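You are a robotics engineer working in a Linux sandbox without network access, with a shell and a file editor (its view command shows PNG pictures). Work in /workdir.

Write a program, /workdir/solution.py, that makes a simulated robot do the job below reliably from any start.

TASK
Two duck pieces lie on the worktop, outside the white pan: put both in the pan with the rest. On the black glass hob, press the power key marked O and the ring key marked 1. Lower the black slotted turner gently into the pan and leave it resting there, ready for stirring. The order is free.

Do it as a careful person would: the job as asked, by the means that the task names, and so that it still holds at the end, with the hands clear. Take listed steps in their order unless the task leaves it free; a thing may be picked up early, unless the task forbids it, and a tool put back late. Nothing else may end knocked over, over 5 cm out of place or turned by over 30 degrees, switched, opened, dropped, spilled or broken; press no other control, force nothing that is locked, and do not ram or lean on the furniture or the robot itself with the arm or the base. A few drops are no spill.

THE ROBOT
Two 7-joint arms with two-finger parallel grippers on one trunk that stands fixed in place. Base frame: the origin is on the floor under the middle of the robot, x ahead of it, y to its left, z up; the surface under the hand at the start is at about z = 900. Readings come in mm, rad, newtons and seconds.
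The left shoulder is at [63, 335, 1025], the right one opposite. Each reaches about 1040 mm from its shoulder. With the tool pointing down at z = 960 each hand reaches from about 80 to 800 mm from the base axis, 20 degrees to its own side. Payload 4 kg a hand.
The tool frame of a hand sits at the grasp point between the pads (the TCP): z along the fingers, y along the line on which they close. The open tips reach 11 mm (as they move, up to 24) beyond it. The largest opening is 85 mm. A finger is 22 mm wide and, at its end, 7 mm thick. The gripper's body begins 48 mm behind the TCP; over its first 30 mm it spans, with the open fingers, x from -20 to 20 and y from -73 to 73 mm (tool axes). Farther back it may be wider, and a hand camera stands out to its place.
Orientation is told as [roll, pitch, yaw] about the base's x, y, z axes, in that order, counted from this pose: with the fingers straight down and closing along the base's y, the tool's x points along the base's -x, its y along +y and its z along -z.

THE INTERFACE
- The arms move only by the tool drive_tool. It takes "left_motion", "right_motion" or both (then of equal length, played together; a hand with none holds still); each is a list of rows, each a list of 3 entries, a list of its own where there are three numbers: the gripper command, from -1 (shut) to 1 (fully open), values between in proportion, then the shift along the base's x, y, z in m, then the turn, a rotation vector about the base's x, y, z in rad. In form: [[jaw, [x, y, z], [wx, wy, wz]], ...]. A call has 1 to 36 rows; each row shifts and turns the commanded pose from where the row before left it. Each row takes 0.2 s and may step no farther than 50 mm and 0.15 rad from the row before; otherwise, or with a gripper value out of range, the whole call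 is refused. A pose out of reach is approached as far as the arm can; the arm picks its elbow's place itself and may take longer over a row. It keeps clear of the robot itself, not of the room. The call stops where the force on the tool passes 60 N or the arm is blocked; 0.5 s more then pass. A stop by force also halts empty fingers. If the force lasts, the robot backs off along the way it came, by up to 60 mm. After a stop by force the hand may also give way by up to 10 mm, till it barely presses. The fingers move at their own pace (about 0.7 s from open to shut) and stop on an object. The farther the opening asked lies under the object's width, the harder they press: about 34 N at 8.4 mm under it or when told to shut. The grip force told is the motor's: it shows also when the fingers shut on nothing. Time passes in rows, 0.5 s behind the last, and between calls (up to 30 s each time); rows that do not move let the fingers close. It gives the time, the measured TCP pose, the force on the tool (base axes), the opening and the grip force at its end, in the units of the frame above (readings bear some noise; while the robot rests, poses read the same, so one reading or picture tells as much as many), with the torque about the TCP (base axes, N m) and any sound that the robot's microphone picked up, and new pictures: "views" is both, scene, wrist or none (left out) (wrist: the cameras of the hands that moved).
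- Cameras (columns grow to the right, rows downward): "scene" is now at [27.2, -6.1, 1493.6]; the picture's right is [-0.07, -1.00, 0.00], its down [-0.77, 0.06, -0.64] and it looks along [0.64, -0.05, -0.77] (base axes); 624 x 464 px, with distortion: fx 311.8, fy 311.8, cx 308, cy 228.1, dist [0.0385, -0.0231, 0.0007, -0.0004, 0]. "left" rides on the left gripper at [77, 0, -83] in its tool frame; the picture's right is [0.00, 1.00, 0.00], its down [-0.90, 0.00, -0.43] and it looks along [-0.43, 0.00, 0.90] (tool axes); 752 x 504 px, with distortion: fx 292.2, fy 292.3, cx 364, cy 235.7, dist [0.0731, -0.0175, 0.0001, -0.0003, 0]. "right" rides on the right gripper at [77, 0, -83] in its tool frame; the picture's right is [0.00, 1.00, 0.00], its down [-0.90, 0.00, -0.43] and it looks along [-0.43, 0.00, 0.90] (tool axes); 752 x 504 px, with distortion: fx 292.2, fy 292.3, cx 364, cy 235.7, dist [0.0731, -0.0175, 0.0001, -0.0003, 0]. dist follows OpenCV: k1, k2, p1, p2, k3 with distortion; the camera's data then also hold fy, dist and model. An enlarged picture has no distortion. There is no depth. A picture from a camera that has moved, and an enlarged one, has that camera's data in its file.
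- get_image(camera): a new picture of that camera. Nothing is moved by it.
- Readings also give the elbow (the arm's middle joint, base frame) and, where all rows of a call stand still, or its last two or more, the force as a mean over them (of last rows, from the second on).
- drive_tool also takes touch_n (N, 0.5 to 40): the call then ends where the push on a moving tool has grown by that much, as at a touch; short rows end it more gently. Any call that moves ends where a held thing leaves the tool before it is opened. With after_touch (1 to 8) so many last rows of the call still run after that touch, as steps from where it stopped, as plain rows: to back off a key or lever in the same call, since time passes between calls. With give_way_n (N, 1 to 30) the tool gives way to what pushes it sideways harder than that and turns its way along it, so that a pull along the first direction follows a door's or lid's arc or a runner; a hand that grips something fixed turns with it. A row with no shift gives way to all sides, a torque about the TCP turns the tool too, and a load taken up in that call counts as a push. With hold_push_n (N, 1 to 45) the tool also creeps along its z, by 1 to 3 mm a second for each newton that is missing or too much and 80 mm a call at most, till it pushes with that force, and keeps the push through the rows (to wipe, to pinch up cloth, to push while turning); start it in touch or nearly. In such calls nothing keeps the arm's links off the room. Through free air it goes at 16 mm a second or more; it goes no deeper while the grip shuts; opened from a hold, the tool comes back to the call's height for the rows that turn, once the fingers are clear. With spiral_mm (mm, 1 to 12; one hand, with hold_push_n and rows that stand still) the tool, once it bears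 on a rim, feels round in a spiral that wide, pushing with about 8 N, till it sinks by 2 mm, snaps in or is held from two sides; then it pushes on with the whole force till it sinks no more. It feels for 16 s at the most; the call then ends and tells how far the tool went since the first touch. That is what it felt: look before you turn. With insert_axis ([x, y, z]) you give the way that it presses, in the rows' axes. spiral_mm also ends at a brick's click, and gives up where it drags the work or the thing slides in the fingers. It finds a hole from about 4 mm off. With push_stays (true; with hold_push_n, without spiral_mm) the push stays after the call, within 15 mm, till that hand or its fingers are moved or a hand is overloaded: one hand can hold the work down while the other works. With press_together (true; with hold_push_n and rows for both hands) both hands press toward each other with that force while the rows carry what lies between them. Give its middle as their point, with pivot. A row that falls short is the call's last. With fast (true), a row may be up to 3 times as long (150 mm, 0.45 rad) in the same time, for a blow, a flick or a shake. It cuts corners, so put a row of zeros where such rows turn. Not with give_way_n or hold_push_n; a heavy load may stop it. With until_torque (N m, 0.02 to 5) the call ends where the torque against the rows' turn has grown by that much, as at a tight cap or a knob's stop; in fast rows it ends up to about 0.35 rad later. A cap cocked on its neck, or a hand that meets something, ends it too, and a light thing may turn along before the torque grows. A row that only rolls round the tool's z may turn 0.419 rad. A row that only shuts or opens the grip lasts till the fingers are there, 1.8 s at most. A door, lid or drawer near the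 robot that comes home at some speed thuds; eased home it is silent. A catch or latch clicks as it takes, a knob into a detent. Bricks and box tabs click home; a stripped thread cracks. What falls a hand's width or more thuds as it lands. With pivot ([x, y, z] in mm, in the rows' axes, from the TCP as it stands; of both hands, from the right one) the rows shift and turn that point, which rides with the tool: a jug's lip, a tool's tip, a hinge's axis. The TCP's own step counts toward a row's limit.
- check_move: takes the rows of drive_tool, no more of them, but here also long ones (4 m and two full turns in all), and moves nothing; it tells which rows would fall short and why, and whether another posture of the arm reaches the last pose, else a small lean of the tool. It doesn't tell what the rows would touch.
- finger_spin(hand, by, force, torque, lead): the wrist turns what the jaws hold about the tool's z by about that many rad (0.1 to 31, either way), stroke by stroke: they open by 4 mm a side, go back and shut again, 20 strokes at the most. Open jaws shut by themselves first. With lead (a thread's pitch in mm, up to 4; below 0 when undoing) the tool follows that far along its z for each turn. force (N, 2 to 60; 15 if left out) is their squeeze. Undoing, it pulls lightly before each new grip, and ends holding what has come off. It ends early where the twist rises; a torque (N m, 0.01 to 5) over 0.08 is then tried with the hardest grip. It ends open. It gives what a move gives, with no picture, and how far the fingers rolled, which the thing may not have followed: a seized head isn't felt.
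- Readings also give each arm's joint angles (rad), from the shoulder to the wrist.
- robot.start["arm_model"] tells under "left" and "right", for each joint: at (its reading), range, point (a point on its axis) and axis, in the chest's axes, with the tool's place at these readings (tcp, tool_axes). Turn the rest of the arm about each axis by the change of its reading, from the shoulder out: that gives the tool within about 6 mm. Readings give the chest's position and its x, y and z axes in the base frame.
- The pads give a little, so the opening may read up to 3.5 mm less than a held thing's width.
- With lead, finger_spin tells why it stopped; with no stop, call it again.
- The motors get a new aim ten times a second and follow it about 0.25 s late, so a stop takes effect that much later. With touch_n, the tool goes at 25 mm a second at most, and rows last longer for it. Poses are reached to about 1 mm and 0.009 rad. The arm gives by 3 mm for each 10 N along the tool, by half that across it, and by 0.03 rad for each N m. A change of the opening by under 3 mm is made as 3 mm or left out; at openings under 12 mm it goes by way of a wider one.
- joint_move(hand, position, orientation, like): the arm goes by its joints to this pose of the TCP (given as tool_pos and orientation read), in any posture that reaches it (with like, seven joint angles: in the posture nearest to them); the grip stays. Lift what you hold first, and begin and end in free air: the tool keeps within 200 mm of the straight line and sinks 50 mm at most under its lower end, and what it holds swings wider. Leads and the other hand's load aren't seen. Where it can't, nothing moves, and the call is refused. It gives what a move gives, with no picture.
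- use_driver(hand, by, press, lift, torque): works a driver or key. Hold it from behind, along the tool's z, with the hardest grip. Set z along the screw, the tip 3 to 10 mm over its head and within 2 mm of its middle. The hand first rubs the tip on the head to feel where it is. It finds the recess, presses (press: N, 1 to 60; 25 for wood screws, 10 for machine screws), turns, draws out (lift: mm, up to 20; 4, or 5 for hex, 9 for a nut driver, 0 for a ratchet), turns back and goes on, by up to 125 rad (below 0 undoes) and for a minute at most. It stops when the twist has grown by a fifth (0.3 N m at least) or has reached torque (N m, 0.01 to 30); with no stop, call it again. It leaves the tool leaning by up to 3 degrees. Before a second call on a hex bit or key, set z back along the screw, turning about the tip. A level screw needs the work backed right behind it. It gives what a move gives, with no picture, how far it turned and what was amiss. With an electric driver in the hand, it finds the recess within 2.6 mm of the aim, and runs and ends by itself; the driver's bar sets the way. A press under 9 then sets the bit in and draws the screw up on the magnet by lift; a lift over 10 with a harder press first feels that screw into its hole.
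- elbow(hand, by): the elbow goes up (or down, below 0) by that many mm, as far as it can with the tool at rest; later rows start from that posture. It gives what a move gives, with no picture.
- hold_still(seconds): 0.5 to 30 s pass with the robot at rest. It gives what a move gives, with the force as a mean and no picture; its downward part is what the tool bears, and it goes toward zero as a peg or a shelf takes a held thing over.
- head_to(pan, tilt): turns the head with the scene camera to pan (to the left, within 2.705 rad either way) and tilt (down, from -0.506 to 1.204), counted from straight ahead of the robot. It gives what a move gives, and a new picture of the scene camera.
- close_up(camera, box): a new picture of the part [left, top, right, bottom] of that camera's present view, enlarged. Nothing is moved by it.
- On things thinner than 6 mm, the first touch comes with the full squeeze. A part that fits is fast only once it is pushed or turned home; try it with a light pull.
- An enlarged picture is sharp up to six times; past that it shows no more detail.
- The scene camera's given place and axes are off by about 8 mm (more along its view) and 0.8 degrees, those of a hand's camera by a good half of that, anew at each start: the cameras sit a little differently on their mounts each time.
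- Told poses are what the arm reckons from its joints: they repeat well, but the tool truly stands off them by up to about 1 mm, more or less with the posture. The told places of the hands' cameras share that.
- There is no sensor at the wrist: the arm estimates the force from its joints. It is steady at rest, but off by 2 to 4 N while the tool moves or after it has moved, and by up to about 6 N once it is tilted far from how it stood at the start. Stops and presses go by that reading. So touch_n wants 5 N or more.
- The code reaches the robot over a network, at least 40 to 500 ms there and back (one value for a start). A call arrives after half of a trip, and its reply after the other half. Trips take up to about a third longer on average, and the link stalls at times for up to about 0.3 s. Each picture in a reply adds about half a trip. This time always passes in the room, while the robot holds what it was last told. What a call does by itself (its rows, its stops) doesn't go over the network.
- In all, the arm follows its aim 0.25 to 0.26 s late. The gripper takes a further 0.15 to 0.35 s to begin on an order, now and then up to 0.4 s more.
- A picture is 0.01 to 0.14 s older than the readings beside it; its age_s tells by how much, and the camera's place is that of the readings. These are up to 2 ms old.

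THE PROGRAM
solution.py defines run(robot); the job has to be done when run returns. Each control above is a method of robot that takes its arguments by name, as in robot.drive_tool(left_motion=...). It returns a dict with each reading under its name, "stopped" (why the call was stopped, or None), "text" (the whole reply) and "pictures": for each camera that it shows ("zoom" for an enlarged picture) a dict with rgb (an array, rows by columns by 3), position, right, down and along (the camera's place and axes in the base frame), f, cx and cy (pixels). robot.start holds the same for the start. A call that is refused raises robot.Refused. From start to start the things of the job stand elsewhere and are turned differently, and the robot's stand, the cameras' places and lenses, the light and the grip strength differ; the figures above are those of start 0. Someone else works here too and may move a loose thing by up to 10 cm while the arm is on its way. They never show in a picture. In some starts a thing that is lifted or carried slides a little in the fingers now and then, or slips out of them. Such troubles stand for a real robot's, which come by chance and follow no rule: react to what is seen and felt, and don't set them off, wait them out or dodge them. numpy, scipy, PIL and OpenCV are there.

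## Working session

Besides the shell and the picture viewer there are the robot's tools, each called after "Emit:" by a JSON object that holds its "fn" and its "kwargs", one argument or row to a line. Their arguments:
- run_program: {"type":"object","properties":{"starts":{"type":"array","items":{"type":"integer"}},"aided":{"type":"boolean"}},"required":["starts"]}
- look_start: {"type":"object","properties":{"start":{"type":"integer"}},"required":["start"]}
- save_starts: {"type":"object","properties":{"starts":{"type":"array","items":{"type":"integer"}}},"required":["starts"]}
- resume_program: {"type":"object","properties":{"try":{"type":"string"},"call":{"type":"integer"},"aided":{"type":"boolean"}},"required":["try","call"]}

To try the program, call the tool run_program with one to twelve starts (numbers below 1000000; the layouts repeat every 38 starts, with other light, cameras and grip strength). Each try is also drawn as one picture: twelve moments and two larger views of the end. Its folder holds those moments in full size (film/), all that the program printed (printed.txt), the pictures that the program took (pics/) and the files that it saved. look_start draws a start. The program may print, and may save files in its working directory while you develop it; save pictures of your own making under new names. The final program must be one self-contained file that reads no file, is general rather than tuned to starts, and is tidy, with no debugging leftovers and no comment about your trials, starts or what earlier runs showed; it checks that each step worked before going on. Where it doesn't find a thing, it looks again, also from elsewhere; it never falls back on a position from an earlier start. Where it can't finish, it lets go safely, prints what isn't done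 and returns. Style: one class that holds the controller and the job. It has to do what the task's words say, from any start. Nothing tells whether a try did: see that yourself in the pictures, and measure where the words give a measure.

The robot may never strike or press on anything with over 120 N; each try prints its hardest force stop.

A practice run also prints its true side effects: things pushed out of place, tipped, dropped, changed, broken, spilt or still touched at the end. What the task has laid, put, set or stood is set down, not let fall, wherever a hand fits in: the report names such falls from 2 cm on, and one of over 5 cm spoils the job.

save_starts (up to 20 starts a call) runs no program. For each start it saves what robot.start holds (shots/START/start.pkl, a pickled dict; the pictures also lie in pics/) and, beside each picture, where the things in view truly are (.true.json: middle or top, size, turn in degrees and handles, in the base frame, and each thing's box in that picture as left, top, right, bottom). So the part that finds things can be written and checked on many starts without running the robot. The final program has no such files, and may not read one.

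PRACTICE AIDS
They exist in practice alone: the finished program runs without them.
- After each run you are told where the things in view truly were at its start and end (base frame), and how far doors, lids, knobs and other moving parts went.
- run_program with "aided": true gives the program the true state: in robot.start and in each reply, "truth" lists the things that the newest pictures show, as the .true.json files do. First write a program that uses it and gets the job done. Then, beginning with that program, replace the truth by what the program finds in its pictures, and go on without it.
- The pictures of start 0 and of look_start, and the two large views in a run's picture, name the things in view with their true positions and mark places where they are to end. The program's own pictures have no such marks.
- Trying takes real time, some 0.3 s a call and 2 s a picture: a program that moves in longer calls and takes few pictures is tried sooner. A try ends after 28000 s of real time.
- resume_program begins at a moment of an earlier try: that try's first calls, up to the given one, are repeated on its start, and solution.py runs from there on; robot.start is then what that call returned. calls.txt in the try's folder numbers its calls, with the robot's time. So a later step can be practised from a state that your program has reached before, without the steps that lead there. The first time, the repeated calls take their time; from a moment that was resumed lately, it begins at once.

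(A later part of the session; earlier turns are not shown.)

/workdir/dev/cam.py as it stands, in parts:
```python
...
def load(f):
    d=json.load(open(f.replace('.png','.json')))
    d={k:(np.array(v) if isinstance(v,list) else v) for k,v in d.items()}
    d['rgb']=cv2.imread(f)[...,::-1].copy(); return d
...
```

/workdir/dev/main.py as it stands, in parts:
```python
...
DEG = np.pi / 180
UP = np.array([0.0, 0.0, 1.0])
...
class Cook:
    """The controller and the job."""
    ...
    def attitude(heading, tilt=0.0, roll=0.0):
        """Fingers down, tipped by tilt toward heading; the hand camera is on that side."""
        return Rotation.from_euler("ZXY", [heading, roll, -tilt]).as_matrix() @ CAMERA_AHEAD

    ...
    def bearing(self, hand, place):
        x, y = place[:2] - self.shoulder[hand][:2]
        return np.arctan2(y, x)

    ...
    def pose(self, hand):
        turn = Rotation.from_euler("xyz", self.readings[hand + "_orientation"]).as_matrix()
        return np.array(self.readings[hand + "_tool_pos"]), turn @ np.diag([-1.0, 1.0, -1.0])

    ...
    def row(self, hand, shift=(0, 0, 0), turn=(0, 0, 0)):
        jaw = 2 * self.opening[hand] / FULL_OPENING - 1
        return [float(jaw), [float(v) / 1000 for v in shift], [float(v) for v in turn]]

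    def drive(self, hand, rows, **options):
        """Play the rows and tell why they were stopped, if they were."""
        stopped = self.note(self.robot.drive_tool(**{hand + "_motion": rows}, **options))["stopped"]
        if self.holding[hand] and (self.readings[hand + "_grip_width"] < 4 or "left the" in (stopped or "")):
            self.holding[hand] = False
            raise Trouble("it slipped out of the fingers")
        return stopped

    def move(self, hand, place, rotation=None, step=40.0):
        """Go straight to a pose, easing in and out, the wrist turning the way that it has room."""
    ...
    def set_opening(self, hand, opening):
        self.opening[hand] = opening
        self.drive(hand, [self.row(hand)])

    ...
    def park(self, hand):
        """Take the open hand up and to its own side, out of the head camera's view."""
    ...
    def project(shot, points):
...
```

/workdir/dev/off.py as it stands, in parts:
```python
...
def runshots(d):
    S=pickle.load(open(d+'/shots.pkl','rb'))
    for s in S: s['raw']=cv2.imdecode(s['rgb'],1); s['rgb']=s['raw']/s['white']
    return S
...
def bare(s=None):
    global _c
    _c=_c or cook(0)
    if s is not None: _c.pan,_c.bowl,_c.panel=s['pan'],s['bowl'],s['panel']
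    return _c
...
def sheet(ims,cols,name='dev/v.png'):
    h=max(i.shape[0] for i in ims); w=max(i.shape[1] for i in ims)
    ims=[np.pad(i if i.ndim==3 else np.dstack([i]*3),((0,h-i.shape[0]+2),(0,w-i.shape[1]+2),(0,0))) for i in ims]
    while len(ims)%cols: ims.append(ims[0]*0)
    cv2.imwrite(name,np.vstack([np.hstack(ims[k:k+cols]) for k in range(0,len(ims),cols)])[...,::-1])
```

```bash
cd /workdir && sed -n 315,525p dev/main.py
```

```text
        x, y = np.meshgrid(steps, steps, indexing="ij")
        seen = seen.astype(np.float32)
        evidence = (evidence.astype(np.float32) - 0.5) * seen
        best = (-np.inf, None, None)
        for heading, scale in product(headings, scales):
            cos, sin = np.cos(heading) / scale, np.sin(heading) / scale
            on, off = shape(x * cos + y * sin, y * cos - x * sin)
            kernel = (on / on.sum() - off / off.sum()).astype(np.float32)
            fit = cv2.filter2D(evidence, -1, kernel, borderType=cv2.BORDER_CONSTANT)
            share = cv2.filter2D(seen, -1, np.abs(kernel) / 2, borderType=cv2.BORDER_CONSTANT)
            fit /= np.sqrt(np.maximum(share, 0.4))
            peak = np.unravel_index(fit.argmax(), fit.shape)
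            if fit[peak] > best[0]:
                best = (float(fit[peak]), places[peak], heading)
        return best

    # ------------------------------------------------------------------ finding things

    def find_pan(self, shot, near, half, cell):
        """The pan is bright inside its thin black rim."""
        view, seen, places = self.top_view(shot, np.r_[near[:2], PAN_RIM], half, cell)
        grey = view[..., :2].mean(axis=2)
        bright = grey / (cv2.dilate(grey, self.disc(20, cell)) + 20)

        def rim(along, across):
            out = np.hypot(along, across) - PAN_RADIUS
            return (out > -7 - 2 * cell) & (out < -3 - cell / 2), np.abs(out) < 1 + cell / 2

        return self.match(bright, seen, places, rim, 165, scales=np.arange(0.97, 1.031, 0.01))

    def find_bowl(self, shot, near, half, cell):
        """The steel bowl shows as a circle of edges with plain worktop round it."""
        view, seen, places = self.top_view(shot, np.r_[near[:2], BOWL_RIM], half, cell)
        edges = ndimage.gaussian_gradient_magnitude(np.log(view[..., 1] + 20), 0.8)

        def rim(along, across):
            out = np.hypot(along, across) - BOWL_RADIUS
            return np.abs(out + 1) < 1.5 + cell / 2, (out > 3 + 2 * cell) & (out < 12 + 3 * cell)

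        return self.match(np.minimum(edges / 0.1, 1), seen, places, rim, 135, scales=np.arange(0.96, 1.041, 0.02))

    def find_panel(self, shot, near, half, cell, headings):
        """The row of white rings on the black glass."""
        view, seen, places = self.top_view(shot, np.r_[near[:2], GLASS + 1], half, cell)
        grey = view.min(axis=2)
        ground = cv2.morphologyEx(grey, cv2.MORPH_OPEN, self.disc(26, cell))
        marks = np.clip((grey - ground) / (3 * ground + 70), 0, 1)

        def rings(along, across):
            out = np.min([np.hypot(along, across - key) for key in KEYS.values()], axis=0) - KEY_RADIUS
            on = np.abs(out + 0.4 * cell - 0.5) < 0.4 + 0.6 * cell
            return on, (out > 1.5 + cell) & (out < 6 + 2 * cell) & (along > -9)

        return self.match(marks, seen, places, rings, 155, headings, scales=(0.98, 1.0, 1.02))

    def find_turner(self, shot, near, half, cell, headings):
        """The turner's outline, dark on a lighter ground."""
        view, seen, places = self.top_view(shot, near, half, cell)
        grey = view.max(axis=2) * seen
        ground = cv2.morphologyEx(grey, cv2.MORPH_CLOSE, self.disc(90, cell))
        dark = np.clip((0.75 - (grey + 12) / (ground + 12)) / 0.4, 0, 1)

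        def outline(along, across):
            width = np.interp(along, TURNER_ALONG, TURNER_HALF_WIDTH)
            out = np.maximum(np.abs(across) - width, np.abs(along + 3) - 163)
            return (out < 0) / (width + 10), (out > cell / 2) & (out < 12 + cell)

        return self.match(dark, seen, places, outline, 185, headings)

    def find_ducks(self, shot, near, half, cell):
        """Outlines of the compact red lumps outside the pan and the bowl, the nearest first."""
        view, seen, places = self.top_view(shot, np.r_[near[:2], WORKTOP + DUCK_HEIGHT / 2], half, cell)
        red = self.redness(cv2.GaussianBlur(view, (0, 0), 0.7))
        meat = ((red > 0.09) & seen).astype(np.uint8)
        meat = cv2.morphologyEx(meat, cv2.MORPH_CLOSE, self.disc(7, cell))
        meat = cv2.morphologyEx(meat, cv2.MORPH_OPEN, self.disc(7, cell))
        labels, count = ndimage.label(meat)
        ducks = []
        for label in range(1, count + 1):
            lump = labels == label
            if not 300 < lump.sum() * cell ** 2 < 3200 or np.percentile(red[lump], 75) < 0.14:
                continue
            points = places[lump]
            outline = cv2.convexHull(points[:, :2].astype(np.float32))
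            narrow, wide = sorted(cv2.minAreaRect(outline)[1])
            centre = points.mean(axis=0)
            ray = centre - shot["position"]
            hidden = [np.linalg.norm((centre + ray * (top - centre[2]) / ray[2] - vessel)[:2]) < radius
                      for vessel, radius, top in ((self.pan, PAN_RADIUS, PAN_RIM), (self.bowl, BOWL_RADIUS + 8, BOWL_RIM))
                      if vessel is not None]
            if narrow > 14 and wide < 85 and not any(hidden):
                ducks.append((centre, outline[:, 0]))
        return sorted(ducks, key=lambda duck: np.linalg.norm(duck[0][:2] - near[:2]))

    # ------------------------------------------------------------------ looking round

    def survey(self, pan=0.0, tilt=0.85):
        """A head picture of the worktop with both hands out of the way."""
        for hand in SIDE:
            self.park(hand)
        if np.abs(np.subtract(self.readings["head pan, tilt"], (pan, tilt))).max() > 0.02:
            self.note(self.robot.head_to(pan=pan, tilt=tilt))
        return self.picture("scene")

    def look_down(self, hand, place, height, least_tilt=0):
        """A hand camera's picture of a place, with the TCP above it at this height."""
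        self.rise(hand, HOVER - 30)
        self.move(hand, *self.within_reach(hand, np.r_[place[:2], height], least_tilt))
        return self.picture(hand)

    def find_fixtures(self):
        """Find the pan, the keys and the bowl roughly, and give the hands their roles."""
        for pan, tilt in HEAD_VIEWS:
            shot = self.survey(pan, tilt)
            pan_score, pan, _ = self.find_pan(shot, AHEAD, (400, 560), 3)
            panel_score, *panel = self.find_panel(shot, AHEAD, (300, 500), 2, np.arange(-12, 13, 3) * DEG)
            if pan_score > 0.15 and panel_score > 0.3:
                self.pan, self.panel = pan, panel
                score, bowl, _ = self.find_bowl(shot, AHEAD, (400, 620), 3)
                self.bowl = bowl if score > 0.28 and np.linalg.norm(bowl - pan) > 250 else None
                self.main, self.helper = ("right", "left") if pan[1] < 0 else ("left", "right")
                return True
        return False

    def refine_pan(self, shot):
        score, pan, _ = self.find_pan(shot, self.pan, (290, 290), 1.5)
        if score < 0.25:
            raise Trouble("the pan's rim isn't in view")
        self.pan = pan

    def look_into_pan(self, hand):
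        """Fix the pan's place; give where meat lies in it and those cells' offsets from its middle."""
        back = 35 * self.unit(self.bearing(hand, self.pan))
        shot = self.look_down(hand, self.pan - back, PAN_RIM + 125, least_tilt=30)
        self.refine_pan(shot)
        view, seen, places = self.top_view(shot, np.r_[self.pan[:2], PAN_FLOOR + 20], (160, 160), 1)
        offsets = places[..., :2] - self.pan[:2]
        meat = (self.redness(cv2.GaussianBlur(view, (0, 0), 1)) > 0.13).astype(np.uint8)
        meat = cv2.morphologyEx(meat, cv2.MORPH_CLOSE, self.disc(3, 1))
        meat = cv2.morphologyEx(meat, cv2.MORPH_OPEN, self.disc(9, 1))
        return ((meat > 0) | ~seen) & (np.linalg.norm(offsets, axis=2) < 122), offsets

    # ------------------------------------------------------------------ the duck pieces

    def plan_duck_grip(self, hand, shot, ducks):
        """Across the piece's narrowest way, with room for the fingers: (place, rotation, opening)."""
        centre, outline = ducks[0]
        ray = centre - shot["position"]
        smear = 0.6 * DUCK_HEIGHT * ray[:2] / ray[2]
        view, seen, places = self.top_view(shot, centre, (70, 70), 2)
        grey = view.max(axis=2)
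        offsets = places[..., :2] - centre[:2]
        things = [offsets[seen & (grey < 0.3 * np.percentile(grey, 80)) & (np.linalg.norm(offsets, axis=2) > 26)]]
        things += [other - centre[:2] for _, other in ducks[1:] for _ in range(10)]
        things = np.vstack(things)
        plans = []
        for twist, tilt in product(range(-120, 121, 5), (0, 10, 20, 30)):
            rotation = self.attitude(self.bearing(hand, centre) + twist * DEG, tilt * DEG)
            across = rotation[:2, 1]
            width = np.ptp(outline @ across) - abs(smear @ across)
            opening = min(width + 30, FULL_OPENING)
            place = np.r_[centre[:2], WORKTOP + 8 + 11 * np.sin(tilt * DEG)] - TIP_REACH * rotation[:, 2]
            place[:2] += 7 * rotation[:2, 2]
            if not all(self.reaches(hand, np.r_[place[:2], z], rotation) for z in (place[2], HOVER - 30)):
                continue
            beside = np.abs(things @ (across[1], -across[0])) < 16
            crowd = np.sum(beside & (np.abs(things @ across) < opening / 2 + 16))
            cost = (width + 0.15 * tilt + 0.02 * abs(twist) + min(0.3 * crowd, 20)
                    + 2 * max(8 - self.clearance(place, rotation, opening), 0))
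            plans.append((cost, (place, rotation, opening)))
        if not plans:
            raise Trouble("the duck piece is out of reach")
        return min(plans, key=lambda plan: plan[0])[1]

    def pick_duck(self, hand, centre):
        """Look, line up, look again and take the piece; tell its width, or None if none is there."""
        shot = self.look_down(hand, centre - 25 * self.unit(self.bearing(hand, centre)), HOVER + 20)
        for lined_up in (False, True, True, True):
            ducks = self.find_ducks(shot, centre, (160, 160), 1)
            if not ducks:
                return None
            moved = np.linalg.norm((ducks[0][0] - centre)[:2])
            if lined_up and moved < 15:
                break
            centre = ducks[0][0]
            place, rotation, self.opening[hand] = self.plan_duck_grip(hand, shot, ducks)
            self.move(hand, np.r_[place[:2], HOVER - 30], rotation)
            shot = self.picture(hand)
        else:
            raise Trouble("the duck piece doesn't stay where it was seen")
        place[:2] += (ducks[0][0] - centre)[:2]
        self.move(hand, place + 35 * UP, rotation, step=20)
        self.lower(hand, place[2], force=8)
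        if self.pose(hand)[0][2] > place[2] + 8:
            raise Trouble("a finger met something on the way down")
        width = self.grasp(hand, (12, 55))
        self.rise(hand, HOVER - 30)
        return width

    def plan_duck_spot(self, hand, meat, offsets, width):
        """The pose that sets the held piece on the barest patch of the pan's floor."""
        taken = meat | (np.linalg.norm(offsets, axis=2) > 112)
        crowd = (taken + 0.2 * np.exp(-ndimage.distance_transform_edt(~taken) / 6)).astype(np.float32)
        x, y = np.mgrid[-50:51, -50:51]
        plans = []
        for twist in range(-60, 61, 15):
            heading = self.bearing(hand, self.pan) + twist * DEG
            along, across = x * np.cos(heading) + y * np.sin(heading), y * np.cos(heading) - x * np.sin(heading)
            piece = (along / 22) ** 2 + (across / (width / 2 + 4)) ** 2 < 1
            fingers = (np.abs(along + 4) < 15) & (np.abs(across) < width / 2 + 13)
            overlap = cv2.filter2D(crowd, -1, np.maximum(2.0 * piece, fingers).astype(np.float32))
```

```bash
cd /workdir && cut -c1-220 runs/005_start2/log.txt | grep -v "park/move\|rise/move" | sed 's/ q \[[^]]*\]//' | head -150; python3 -c "
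import pickle
S=pickle.load(open('runs/005_start2/shots.pkl','rb'))
for s in S: print(s['id'],s['camera'],s['caller'])
"
```

```text
      TRUE duck pi 36.0 [373.0, -64.0, 914.0] 92.0 0 [900.0, 929.0]
      TRUE duck pi 31.0 [315.0, 53.0, 912.0] 174.0 0 [900.0, 925.0]
      TRUE slotted 336.0 [576.0, 157.0, 916.0] 3.0 0 [900.0, 932.0]
   find_pan (shot0) -> (0.36 [848,-99,963] 0.00) cpu0.1
   find_panel (shot0) -> (0.65 [580,-116,906] 0.00) cpu0.4
   find_bowl (shot0) -> (0.48 [662,414,1000] 0.00) cpu0.1
   find_ducks (shot1) -> (([369,-59,914] ~) ([311,57,914] ~) ([686,-468,914] ~)) cpu0.0
8 22s r look_down/move 15 [351.4, -75.5, 1059.5] F [0.2, 0.1, 0.0] w 85.3  
   find_ducks (shot2) -> (([368,-64,914] ~) ([315,48,914] ~)) cpu0.0
   plan_duck_grip (right shot2) -> ([368,-64,932] R(57,-0,0) 50.07) cpu0.0
10 24s r pick_duck/move 5 [368.5, -64.3, 1010.5] F [0.0, 0.0, 1.3] w 50.4  
   find_ducks (shot3) -> (([369,-63,914] ~) ([316,49,914] ~)) cpu0.0
12 26s r pick_duck/move 5 [369.2, -63.2, 965.6] F [-0.1, -0.2, 1.5] w 49.9  
13 28s r pick_duck/lower 9 [368.9, -63.0, 931.1] F [0.0, 1.3, 1.3] w 49.9  
14 30s r grasp/set_opening 1 [369.5, -63.4, 931.4] F [0.2, 0.6, 0.5] w 18.7  
      TRUE duck pi 36.0 [373.0, -65.0, 914.0] 91.0 0 [900.0, 929.0]
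      TRUE duck pi 36.0 [373.0, -65.0, 994.0] 91.0 0 [979.0, 1008.0]
16 35s r look_down/move 14 [815.2, -109.7, 1087.3] F [1.0, -0.7, 1.2] w 18.7  
      TRUE duck pi 36.0 [825.0, -111.0, 1073.0] 55.0 30 [1049.0, 1097.0]
   find_pan (shot4) -> (0.50 [836,-106,963] 0.00) cpu0.1
   plan_duck_spot (right) -> ([883,-86,941] R(16,40,0)) cpu0.1
18 37s r place_duck/move 7 [882.4, -84.4, 1010.2] F [-0.3, 0.8, 0.8] w 18.7  
      TRUE duck pi 36.0 [895.0, -85.0, 998.0] 58.0 40 [972.0, 1024.0]
19 39s r place_duck/move 5 [882.0, -85.9, 975.3] F [0.6, -0.2, 1.3] w 18.7  
      TRUE duck pi 36.0 [894.0, -87.0, 963.0] 58.0 40 [937.0, 989.0]
20 41s r place_duck/lower 11 [882.3, -85.8, 955.8] F [0.5, 0.1, 2.0] w 18.7 stopped in row 9 (right hand): the force on the tool changed by as much as was asked; the commanded pose 
      TRUE duck pi 36.0 [895.0, -87.0, 943.0] 58.0 40 [917.0, 969.0]
21 42s r release/set_opening 1 [882.3, -85.9, 955.6] F [0.6, -0.3, 1.1] w 28.3  
      TRUE duck pi 36.0 [896.0, -82.0, 936.0] 48.0 11 [918.0, 955.0]
      TRUE duck pi 36.0 [898.0, -71.0, 929.0] 46.0 17 [909.0, 949.0]
   find_ducks (shot5) -> (([311,58,914] ~)) cpu0.0
27 55s r look_down/move 18 [297.0, 36.5, 1059.8] F [0.1, 0.2, 0.8] w 85.3  
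   find_ducks (shot6) -> (([314,51,914] ~)) cpu0.0
   plan_duck_grip (right shot6) -> ([314,51,932] R(137,-0,0) 61.64) cpu0.0
29 59s r pick_duck/move 14 [314.1, 50.8, 1010.3] F [0.0, 0.3, 2.1] w 62.4  
   find_ducks (shot7) -> (([315,51,914] ~)) cpu0.0
31 61s r pick_duck/move 5 [315.1, 51.9, 966.6] F [0.6, 0.3, 1.0] w 62.4  
32 63s r pick_duck/lower 9 [314.9, 51.5, 932.0] F [-0.4, -0.1, 0.2] w 62.4  
33 65s r grasp/set_opening 1 [316.0, 51.3, 938.6] F [0.3, -2.8, 12.5] w 18.5  
      TRUE duck pi 31.0 [318.0, 55.0, 915.0] 177.0 12 [898.0, 933.0]
      TRUE duck pi 31.0 [318.0, 54.0, 912.0] 179.0 1 [900.0, 925.0]
35 67s r release/set_opening 1 [315.6, 51.6, 979.3] F [0.8, 0.4, 0.9] w 17.9  
      TRUE duck pi 31.0 [318.0, 54.0, 912.0] 179.0 0 [900.0, 925.0]
   find_ducks (shot8) -> (([313,59,914] ~)) cpu0.0
40 80s r look_down/move 18 [298.6, 38.9, 1059.7] F [-0.8, 0.9, 0.6] w 85.3  
   find_ducks (shot9) -> (([316,52,914] ~)) cpu0.0
   plan_duck_grip (right shot9) -> ([316,52,932] R(117,-0,0) 60.92) cpu0.0
42 83s r pick_duck/move 11 [316.6, 51.5, 1009.7] F [0.5, -0.2, 1.7] w 61.1  
   find_ducks (shot10) -> (([317,53,914] ~)) cpu0.0
44 85s r pick_duck/move 5 [317.0, 53.1, 967.0] F [0.4, 0.3, 1.4] w 61.1  
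45 87s r pick_duck/lower 9 [316.8, 53.6, 931.3] F [-1.1, 0.7, 0.7] w 61.1  
46 89s r grasp/set_opening 1 [313.6, 55.4, 944.0] F [-5.9, -2.9, 23.8] w 12.5  
      TRUE duck pi 31.0 [321.0, 55.0, 917.0] 158.0 16 [898.0, 935.0]
      TRUE duck pi 31.0 [312.0, 43.0, 912.0] 151.0 2 [899.0, 925.0]
48 91s r release/set_opening 1 [317.2, 53.0, 985.1] F [-0.8, 0.1, -0.2] w 17.9  
   find_ducks (shot11) -> (([307,48,914] ~)) cpu0.0
53 104s r look_down/move 18 [293.1, 29.0, 1060.0] F [0.6, 0.4, 0.9] w 84.8  
   find_ducks (shot12) -> (([310,42,914] ~)) cpu0.0
   plan_duck_grip (right shot12) -> ([310,42,932] R(22,-0,0) 61.08) cpu0.1
55 106s r pick_duck/move 8 [310.1, 40.4, 1009.9] F [-0.2, 0.9, 1.3] w 61.1  
   find_ducks (shot13) -> (([310,43,914] ~)) cpu0.0
57 108s r pick_duck/move 5 [309.8, 42.7, 965.9] F [-0.9, -0.3, 1.4] w 60.8  
58 110s r pick_duck/lower 9 [310.0, 42.9, 931.8] F [-0.3, -0.1, 0.9] w 60.8  
59 112s r grasp/set_opening 1 [309.9, 43.3, 932.6] F [-0.6, -0.5, 1.0] w 30.7  
      TRUE duck pi 31.0 [312.0, 44.0, 912.0] 151.0 2 [899.0, 925.0]
      TRUE duck pi 31.0 [312.0, 44.0, 989.0] 151.0 2 [976.0, 1002.0]
61 118s r look_down/move 16 [802.1, -116.5, 1088.3] F [-0.7, 0.4, 0.4] w 30.4  
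      TRUE duck pi 36.0 [898.0, -71.0, 929.0] 47.0 16 [909.0, 949.0]
      TRUE duck pi 31.0 [813.0, -113.0, 1071.0] 142.0 31 [1048.0, 1095.0]
   find_pan (shot14) -> (0.50 [836,-106,963] 0.00) cpu0.1
   plan_duck_spot (right) -> ([874,-114,942] R(16,35,0)) cpu0.1
63 120s r place_duck/move 7 [873.4, -113.5, 1008.3] F [-0.3, 0.4, 1.8] w 30.4  
      TRUE duck pi 31.0 [886.0, -109.0, 993.0] 140.0 36 [968.0, 1017.0]
64 121s r place_duck/move 5 [873.8, -114.2, 978.7] F [0.7, 0.1, -0.2] w 30.4  
      TRUE duck pi 31.0 [887.0, -110.0, 963.0] 140.0 36 [938.0, 988.0]
65 124s r place_duck/lower 12 [874.4, -114.0, 957.5] F [0.2, 0.4, 1.9] w 29.9 stopped in row 9 (right hand): the force on the tool changed by as much as was asked; the commanded po
      TRUE duck pi 31.0 [887.0, -110.0, 943.0] 141.0 31 [919.0, 966.0]
66 125s r release/set_opening 1 [874.4, -114.2, 958.0] F [0.3, 0.5, 1.8] w 39.5  
      TRUE duck pi 31.0 [885.0, -106.0, 938.0] 141.0 30 [919.0, 956.0]
      TRUE duck pi 31.0 [875.0, -97.0, 930.0] 127.0 32 [910.0, 951.0]
   find_ducks (shot15) -> (([687,-474,914] ~)) cpu0.0
72 137s r look_down/move 9 [663.4, -469.4, 1061.2] F [0.6, 0.2, 1.2] w 85.3  
   find_ducks (shot16) -> (([741,-461,914] ~)) cpu0.0
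   plan_duck_grip (right shot16) -> ([738,-463,933] R(34,10,0) 49.94) cpu0.0
74 140s r pick_duck/move 9 [737.9, -461.8, 1009.8] F [0.0, 0.6, 1.2] w 50.4  
   find_ducks (shot17) -> (([729,-470,914] ~) ([877,-428,914] ~)) cpu0.0
76 142s r pick_duck/move 5 [727.1, -471.5, 968.6] F [-0.2, 0.4, 0.4] w 50.4  
77 144s r pick_duck/lower 9 [727.7, -471.7, 957.4] F [-0.9, 1.5, 2.2] w 50.4 stopped in row 6 (right hand): the force on the tool changed by as much as was asked; the commanded pos
78 145s r release/set_opening 1 [726.7, -471.5, 956.2] F [-0.3, 0.4, 1.3] w 68.4  
   find_ducks (shot18) -> () cpu0.0
83 155s r read_hob/move 14 [540.0, -117.5, 1039.6] F [0.0, 0.0, 0.3] w 85.3  
   find_panel (shot19) -> (0.47 [569,-118,906] 0.00) cpu0.8
   hob [0, 0, 0] [0.0, 0.0] (False, False)
86 158s r press/move 6 [569.0, 11.8, 978.4] F [0.8, 0.4, 1.4] w 0.0  
87 161s r press/move 5 [568.2, 12.5, 943.9] F [-0.4, 0.5, 0.3] w 0.0  
88 165s r switch_on_ring/press 18 [568.0, 12.2, 958.1] F [0.0, -0.2, 1.0] w 0.0  ['heard: click']
90 168s r read_hob/move 6 [528.8, -118.3, 1040.0] F [0.9, 0.3, 1.1] w 85.3  
   find_panel (shot21) -> (0.47 [568,-118,906] 0.00) cpu0.9
   hob [277, 282, 282] [0.97, 1.0] (True, np.False_)
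93 170s r press/move 4 [568.5, -138.3, 978.6] F [0.6, 1.0, 1.1] w 0.0  
94 172s r press/move 5 [567.7, -138.1, 943.5] F [-0.2, 0.4, 0.6] w 0.0  
95 176s r switch_on_ring/press 18 [567.4, -138.3, 958.9] F [1.0, 0.4, 1.2] w 0.0  ['heard: click']
97 179s r read_hob/move 4 [527.9, -118.5, 1039.9] F [0.5, 0.7, 0.0] w 85.3  
   find_panel (shot23) -> (0.46 [569,-118,906] 0.00) cpu0.8
   hob [202, 294, 295] [0.62, 0.61] (True, np.True_)
100 182s r look_down/move 9 [802.9, -116.6, 1087.5] F [-0.3, -0.1, 0.7] w 85.3  
   find_pan (shot25) -> (0.51 [836,-106,963] 0.00) cpu0.1
   find_turner (shot26) -> (0.83 [566,168,913] 0.07) cpu0.8
   plan_turner_grip () -> (right [497,163,929] R(4,35,0) True) cpu0.1
105 194s r look_down/move 21 [566.6, 168.7, 1124.9] F [0.7, 0.8, 0.4] w 85.3  
   find_bowl (shot27) -> (0.49 [662,396,1000] 0.00) cpu0.0
   find_turner (shot27) -> (0.75 [581,159,913] 0.07) cpu0.5
   find_turner (shot27) -> (0.77 [577,158,913] 0.03) cpu0.3
   plan_turner_grip () -> (right [508,155,929] R(2,35,0) True) cpu0.1
107 197s r pick_turner/move 9 [508.0, 154.5, 1040.8] F [0.0, -0.2, 1.1] w 40.3  
   find_turner (shot28) -> (0.71 [586,161,913] 0.07) cpu0.5
   find_turner (shot28) -> (0.68 [582,160,913] 0.05) cpu0.4
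109 200s r pick_turner/move 3 [513.8, 156.2, 1025.0] F [0.3, 0.1, 1.8] w 40.3  
110 201s r pick_turner/move 7 [513.1, 155.7, 953.2] F [0.3, 0.4, 1.7] w 40.3  
111 203s r pick_turner/lower 7 [513.2, 155.8, 929.1] F [0.5, 0.9, 1.5] w 40.3  
112 205s r grasp/set_opening 1 [513.2, 155.7, 929.0] F [0.3, 0.6, 1.5] w 20.8  
      TRUE slotted 336.0 [576.0, 158.0, 916.0] 3.0 0 [900.0, 932.0]
113 207s r pick_turner/move 10 [513.2, 155.5, 1040.3] F [0.5, -0.6, -0.1] w 20.8  
      TRUE slotted 336.0 [577.0, 158.0, 1027.0] 3.0 0 [1011.0, 1043.0]
   plan_turner_rest (right) -> ([-145,-43,0] 0.29 0.16) cpu0.0
114 211s r lay_turner_in_pan/move 17 [724.3, -139.1, 1051.9] F [0.3, -0.9, -0.3] w 20.3  
      TRUE duck pi 31.0 [875.0, -97.0, 930.0] 127.0 32 [910.0, 950.0]
      TRUE slotted 336.0 [780.0, -123.0, 1024.0] 17.0 15 [964.0, 1083.0]
   find_pan (shot29) -> (0.31 [832,-108,963] 0.00) cpu0.1
116 213s r lay_turner_in_pan/move 3 [718.7, -141.2, 1053.1] F [-0.7, -0.2, 0.5] w 20.3  
      TRUE slotted 336.0 [774.0, -125.0, 1025.0] 17.0 15 [966.0, 1084.0]
117 215s r lay_turner_in_pan/move 6 [719.9, -141.4, 1021.8] F [0.6, 0.7, 1.3] w 20.3  
      TRUE slotted 336.0 [775.0, -125.0, 994.0] 17.0 15 [934.0, 1053.0]
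118 218s r lay_turner_in_pan/lower 12 [720.6, -140.9, 980.9] F [0.0, 1.7, 6.8] w 20.3  
      TRUE duck pi 36.0 [900.0, -69.0, 928.0] 45.0 19 [907.0, 949.0]
      TRUE duck pi 31.0 [873.0, -94.0, 927.0] 101.0 30 [904.0, 950.0]
      TRUE slotted 336.0 [777.0, -124.0, 956.0] 17.0 13 [904.0, 1008.0]
119 219s r release/set_opening 1 [720.5, -141.2, 980.8] F [0.2, 1.2, 0.8] w 38.7  
      TRUE slotted 336.0 [776.0, -124.0, 956.0] 17.0 12 [904.0, 1008.0]
120 221s r lay_turner_in_pan/move 7 [706.0, -145.1, 1035.5] F [-0.5, -0.5, 0.3] w 38.7  
121 222s r lay_turner_in_pan/move 3 [705.4, -145.1, 1041.1] F [-0.2, -0.3, 0.1] w 38.7  
122 224s r look_down/move 5 [773.6, -124.7, 1097.5] F [-0.5, 0.4, 0.6] w 85.3  
   find_turner (shot30) -> (0.51 [774,-124,948] 0.31) cpu0.9
   turner_rests_in_pan () -> True cpu0.9
0 scene find_fixtures/survey
1 scene put_ducks_in_pan/survey
2 right pick_duck/look_down
3 right put_ducks_in_pan/pick_duck
4 right look_into_pan/look_down
5 scene put_ducks_in_pan/survey
6 right pick_duck/look_down
7 right put_ducks_in_pan/pick_duck
8 scene put_ducks_in_pan/survey
9 right pick_duck/look_down
10 right put_ducks_in_pan/pick_duck
11 scene put_ducks_in_pan/survey
12 right pick_duck/look_down
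13 right put_ducks_in_pan/pick_duck
14 right look_into_pan/look_down
15 scene put_ducks_in_pan/survey
16 right pick_duck/look_down
17 right put_ducks_in_pan/pick_duck
18 scene put_ducks_in_pan/survey
19 right switch_on_ring/read_hob
20 right switch_on_ring/read_hob
21 right switch_on_ring/read_hob
22 right switch_on_ring/read_hob
23 right switch_on_ring/read_hob
24 right switch_on_ring/read_hob
25 right look_into_pan/look_down
26 scene put_turner_in_pan/survey
27 right pick_turner/look_down
28 right put_turner_in_pan/pick_turner
29 right put_turner_in_pan/lay_turner_in_pan
30 right turner_rests_in_pan/look_down
```

```bash
cd /workdir && cat > dev/t1.py <<'E'
from off import *
S=runshots('runs/005_start2')
c=bare()
ims=[]
for i,ctr in [(2,(315,53)),(3,(315,53)),(6,(315,53)),(7,(315,53)),(9,(318,54)),(10,(318,54)),(12,(312,44)),(13,(312,44)),(2,(373,-64)),(3,(373,-64)),(6,(373,-64))]:
    s=S[i]
    u,v=c.project(s,np.array([*ctr,912.]))
    u,v=int(u),int(v)
    im=np.pad(s['raw'],((60,60),(60,60),(0,0)))[v+60-50:v+60+50,u+60-50:u+60+50]
    if im.shape[:2]!=(100,100): continue
    im=cv2.resize(im,None,fx=3.5,fy=3.5,interpolation=cv2.INTER_CUBIC)
    cv2.putText(im,str(i),(5,20),0,.7,(0,0,255),2)
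    ims.append(im)
sheet(ims,4)
E
python3 dev/t1.py; python3 - <<'E'
import json
for s in [0,1,2,3]:
    for t in json.load(open(f'/workdir/shots/{s}/pics/000_scene.true.json'))['things']:
        if t['name']=='duck piece' and t['foot_top_z'][0]<903: print(s,t)
E
```

```text
0 {'name': 'duck piece', 'centre': [424.0, -65.0, 914.0], 'size': [36.0, 30.0, 29.0], 'yaw': -74.0, 'tilt': 0, 'foot_top_z': [900.0, 929.0], 'box': [320, 241, 339, 257]}
0 {'name': 'duck piece', 'centre': [324.0, 19.0, 912.0], 'size': [31.0, 39.0, 25.0], 'yaw': 102.0, 'tilt': 0, 'foot_top_z': [900.0, 925.0], 'box': [286, 287, 303, 304]}
1 {'name': 'duck piece', 'centre': [359.0, 72.0, 914.0], 'size': [36.0, 30.0, 29.0], 'yaw': -92.0, 'tilt': 0, 'foot_top_z': [900.0, 929.0], 'box': [275, 324, 293, 344]}
1 {'name': 'duck piece', 'centre': [417.0, 100.0, 912.0], 'size': [31.0, 39.0, 25.0], 'yaw': -91.0, 'tilt': 0, 'foot_top_z': [900.0, 925.0], 'box': [266, 297, 281, 318]}
2 {'name': 'duck piece', 'centre': [373.0, -64.0, 914.0], 'size': [36.0, 30.0, 29.0], 'yaw': 92.0, 'tilt': 0, 'foot_top_z': [900.0, 929.0], 'box': [292, 281, 310, 296]}
2 {'name': 'duck piece', 'centre': [315.0, 53.0, 912.0], 'size': [31.0, 39.0, 25.0], 'yaw': 174.0, 'tilt': 0, 'foot_top_z': [900.0, 925.0], 'box': [238, 315, 257, 332]}
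3 {'name': 'duck piece', 'centre': [326.0, -200.0, 914.0], 'size': [36.0, 30.0, 29.0], 'yaw': -34.0, 'tilt': 0, 'foot_top_z': [900.0, 929.0], 'box': [340, 279, 355, 296]}
3 {'name': 'duck piece', 'centre': [250.0, -244.0, 912.0], 'size': [31.0, 39.0, 25.0], 'yaw': -105.0, 'tilt': 0, 'foot_top_z': [900.0, 925.0], 'box': [371, 302, 387, 323]}
```

View /workdir/dev/v.png

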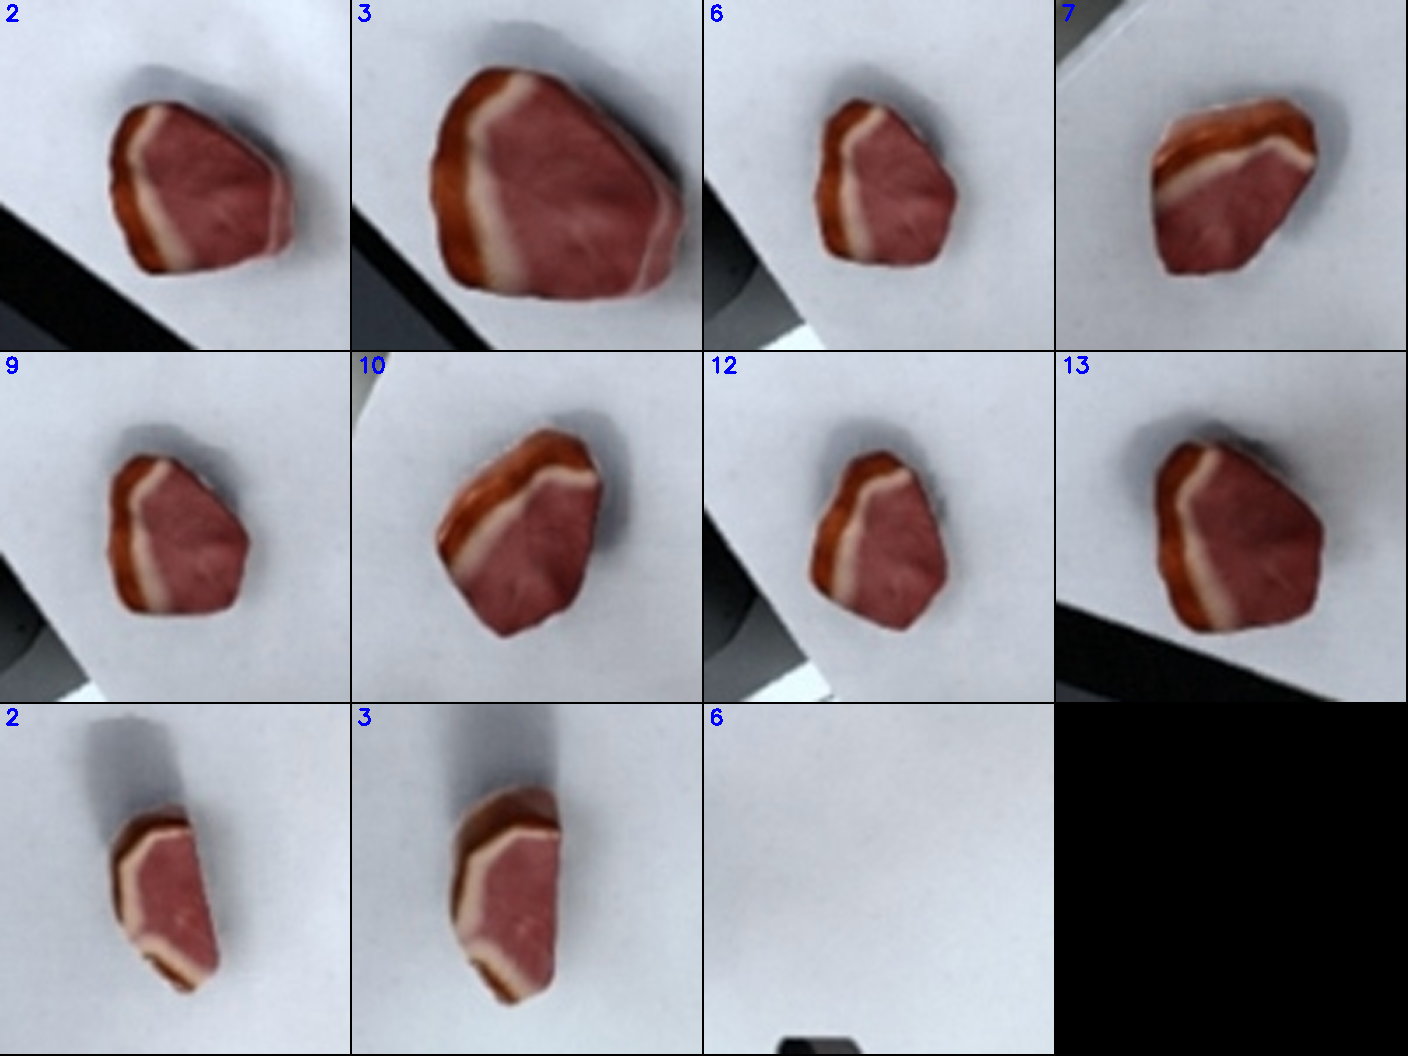

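```bash
cd /workdir && cat > dev/exp_grip.py <<'E'

def run(robot):
    c=Cook(robot); out=[]
    T={}
    _n=c.note
    def note(r):
        for t in r.get('truth',[]):
            if t['name']=='duck piece' and t['size'] in ([36,30,29],[31,39,25]): T[t['size'][0]]=t
        return _n(r)
    c.note=note; note(robot.start)
    c.park('left'); h='right'
    for k in (31,36):
        for rel in range(0,180,15):
            t=T[k]; ctr=np.array(t['centre'])
            b=c.bearing(h,ctr)
            head=(t['yaw']+rel-90)*DEG
            head=b+((head-b+np.pi/2)%np.pi-np.pi/2)
            R=c.attitude(head); c.opening[h]=66
            try:
                c.move(h,np.r_[ctr[:2],975],R)
                c.move(h,np.r_[ctr[:2],925.5],step=12)
                z0=c.pose(h)[0][2]
                c.set_opening(h,0); c.drive(h,[c.row(h)]*2)
                r=c.readings; a=(round(z0,1),r[h+'_tool_pos'][2],r[h+'_ft_force'],r[h+'_grip_width'],round(T[k]['yaw']-t['yaw']),T[k]['tilt'])
                c.drive(h,[c.row(h,6*UP)]*2+[c.row(h)]*12)
                bb=(c.readings[h+'_grip_width'],T[k]['foot_top_z'],T[k]['tilt'])
                c.drive(h,[c.row(h,-6*UP)]*2)
                c.set_opening(h,66)
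                c.move(h,np.r_[ctr[:2],975])
                out.append(f'{k} rel {rel} {a} {bb} end {T[k]["centre"]} {T[k]["tilt"]}')
            except Trouble as e: out.append(f'{k} {rel} {e}')
        c.move(h,np.r_[ctr[:2],1000])
    open('log.txt','w').write('\n'.join(out))
E
cat dev/main.py dev/exp_grip.py > solution.py
```

```text
(no output)
```

Emit:
{"fn": "run_program", "kwargs": {
  "starts": [2],
  "aided": true
}}

```text
start 2: the program ran to its end; ended at 339 s after 196 calls; force stops 0; side effects: none; picture: runs/006_start2/film.png
truly, at the start (base frame, mm): duck piece middle [373.0, -64.0, 914.0], turned 92.0 degrees; shallow casserole pan middle [836.0, -108.0, 934.0], turned -90.0 degrees; duck piece middle [315.0, 53.0, 912.0], turned 174.0 degrees; hob power key middle [574.0, 10.0, 905.0], slid to -0.0 (shut 0.0, open 2.0); left zone key middle [574.0, -140.0, 905.0], slid to -0.0 (shut 0.0, open 2.0); slotted turner middle [576.0, 157.0, 916.0], turned 3.0 degrees; middle zone key middle [574.0, -195.0, 905.0], slid to -0.0 (shut 0.0, open 2.0); right zone key middle [574.0, -250.0, 905.0], slid to -0.0 (shut 0.0, open 2.0); minus key middle [574.0, -35.0, 905.0], slid to -0.0 (shut 0.0, open 2.0); plus key middle [574.0, -75.0, 905.0], slid to -0.0 (shut 0.0, open 2.0)
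truly, at the end (base frame, mm): duck piece middle [381.0, -72.0, 914.0], turned 124.0 degrees; shallow casserole pan middle [836.0, -108.0, 934.0], turned -90.0 degrees; duck piece middle [311.0, 57.0, 912.0], turned -176.0 degrees; hob power key middle [574.0, 10.0, 905.0], slid to -0.0 (shut 0.0, open 2.0); left zone key middle [574.0, -140.0, 905.0], slid to -0.0 (shut 0.0, open 2.0); slotted turner middle [576.0, 157.0, 916.0], turned 3.0 degrees; minus key middle [574.0, -35.0, 905.0], slid to -0.0 (shut 0.0, open 2.0); middle zone key middle [574.0, -195.0, 905.0], slid to -0.0 (shut 0.0, open 2.0); right zone key middle [574.0, -250.0, 905.0], slid to -0.0 (shut 0.0, open 2.0); measuring jug middle [650.0, 715.0, 972.0], turned -102.0 degrees; steel mixing bowl middle [665.0, 400.0, 950.0], turned -90.0 degrees; whisk middle [700.0, 570.0, 927.0], turned 178.0 degrees; duck piece middle [751.0, -104.0, 919.0], turned -90.0 degrees; duck piece middle [756.0, -41.0, 920.0], turned -90.0 degrees; duck piece middle [771.0, -32.0, 920.0], turned -90.0 degrees; duck piece middle [775.0, -121.0, 918.0], turned -90.0 degrees
truly, parts that move: hob power key slides from 0 (shut) to 2 (open) mm: -0 at the start, -0 to -0 on the way, -0 at the end; left zone key slides from 0 (shut) to 2 (open) mm: -0 at the start, -0 to -0 on the way, -0 at the end; middle zone key slides from 0 (shut) to 2 (open) mm: -0 at the start, -0 to -0 on the way, -0 at the end; right zone key slides from 0 (shut) to 2 (open) mm: -0 at the start, -0 to -0 on the way, -0 at the end; minus key slides from 0 (shut) to 2 (open) mm: -0 at the start, -0 to -0 on the way, -0 at the end; plus key slides from 0 (shut) to 2 (open) mm: -0 at the start, -0 to -0 on the way, -0 at the end; top drawer unit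 drawer slides from 0 (shut) to 635 (open) mm: 0 at the start, 0 to 0 on the way, 0 at the end; kettle switch turns from 0 (shut) to 14 (open) degrees: 0 at the start, 0 to 0 on the way, 0 at the end
```

```bash
cd /workdir && cat runs/006_start2/log.txt
```

```text
31 rel 0 (np.float64(925.6), 926.3, [1.4, 0.6, 2.3], 27.6, 0, 0) (27.6, [912.0, 936.0], 0) end [315.0, 53.0, 912.0] 0
31 rel 15 (np.float64(925.2), 925.2, [0.3, 0.3, 1.7], 26.8, 0, 0) (26.8, [912.0, 937.0], 0) end [317.0, 53.0, 912.0] 0
31 rel 30 (np.float64(925.7), 925.9, [-0.2, 0.0, 2.4], 28.9, 0, 0) (28.9, [911.0, 936.0], 0) end [318.0, 53.0, 912.0] 0
31 rel 45 (np.float64(925.7), 926.0, [-0.1, 1.1, 0.7], 29.1, 1, 0) (29.1, [911.0, 936.0], 0) end [318.0, 53.0, 912.0] 0
31 rel 60 (np.float64(924.5), 925.0, [0.5, 0.3, 1.7], 28.3, -350, 0) (28.3, [911.0, 936.0], 0) end [318.0, 52.0, 912.0] 0
31 rel 75 (np.float64(925.5), 926.1, [-0.9, 0.2, 2.0], 33.5, 0, 0) (33.5, [911.0, 936.0], 0) end [318.0, 52.0, 912.0] 0
31 rel 90 (np.float64(925.5), 925.7, [0.0, 0.3, 0.9], 35.6, 0, 0) (35.6, [912.0, 937.0], 0) end [317.0, 52.0, 912.0] 0
31 rel 105 (np.float64(925.3), 925.8, [-0.1, -0.1, 1.4], 35.1, 0, 0) (34.8, [912.0, 937.0], 0) end [316.0, 54.0, 912.0] 0
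31 rel 120 (np.float64(924.6), 925.0, [0.1, 0.8, 3.9], 33.5, -1, 0) (33.5, [912.0, 937.0], 0) end [315.0, 55.0, 912.0] 0
31 rel 135 (np.float64(925.8), 926.0, [0.2, -0.2, 1.0], 30.7, 0, 0) (30.7, [912.0, 937.0], 0) end [315.0, 56.0, 912.0] 0
31 rel 150 (np.float64(925.4), 925.7, [-0.7, 0.8, 1.4], 28.9, 0, 0) (28.9, [912.0, 937.0], 0) end [313.0, 56.0, 912.0] 0
31 rel 165 (np.float64(924.8), 924.8, [0.7, 0.9, 1.0], 28.1, -1, 0) (28.1, [911.0, 936.0], 0) end [311.0, 57.0, 912.0] 0
36 rel 0 (np.float64(925.5), 925.7, [0.9, 1.5, 1.7], 32.8, 0, 0) (32.8, [912.0, 941.0], 0) end [373.0, -65.0, 914.0] 0
36 rel 15 (np.float64(925.8), 925.9, [-0.2, -0.3, 2.4], 30.7, -1, 0) (30.7, [912.0, 941.0], 0) end [373.0, -66.0, 914.0] 0
36 rel 30 (np.float64(925.1), 925.1, [-0.5, 0.6, 1.0], 19.2, -23, 0) (19.2, [912.0, 941.0], 0) end [372.0, -72.0, 914.0] 0
36 rel 45 (np.float64(924.9), 925.3, [-0.6, 0.3, 0.9], 18.7, -9, 0) (18.7, [912.0, 941.0], 0) end [372.0, -76.0, 914.0] 0
36 rel 60 (np.float64(925.1), 925.4, [-0.9, -0.1, 0.8], 19.5, 1, 0) (19.5, [912.0, 941.0], 0) end [374.0, -79.0, 914.0] 0
36 rel 75 (np.float64(926.0), 926.2, [-0.5, 0.4, 1.3], 20.3, 5, 0) (20.3, [912.0, 941.0], 0) end [377.0, -80.0, 914.0] 0
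36 rel 90 (np.float64(924.3), 925.4, [-0.6, 0.3, 1.4], 20.3, 19, 0) (20.3, [912.0, 941.0], 0) end [380.0, -78.0, 914.0] 0
36 rel 105 (np.float64(925.4), 925.6, [0.2, -0.1, 0.9], 20.0, 41, 0) (20.0, [912.0, 941.0], 0) end [382.0, -76.0, 914.0] 0
36 rel 120 (np.float64(925.8), 926.3, [0.5, 1.8, 1.1], 35.6, 1, 0) (35.6, [912.0, 941.0], 0) end [383.0, -74.0, 914.0] 0
36 rel 135 (np.float64(924.8), 925.9, [-0.7, 0.4, 3.5], 37.2, 0, 0) (37.2, [912.0, 941.0], 0) end [382.0, -73.0, 914.0] 0
36 rel 150 (np.float64(924.5), 925.4, [-0.6, 0.6, 0.9], 37.2, 0, 0) (37.2, [912.0, 940.0], 0) end [382.0, -72.0, 914.0] 0
36 rel 165 (np.float64(926.0), 926.4, [0.1, 0.1, 3.2], 33.5, -4, 0) (33.5, [912.0, 941.0], 0) end [381.0, -72.0, 914.0] 0
```

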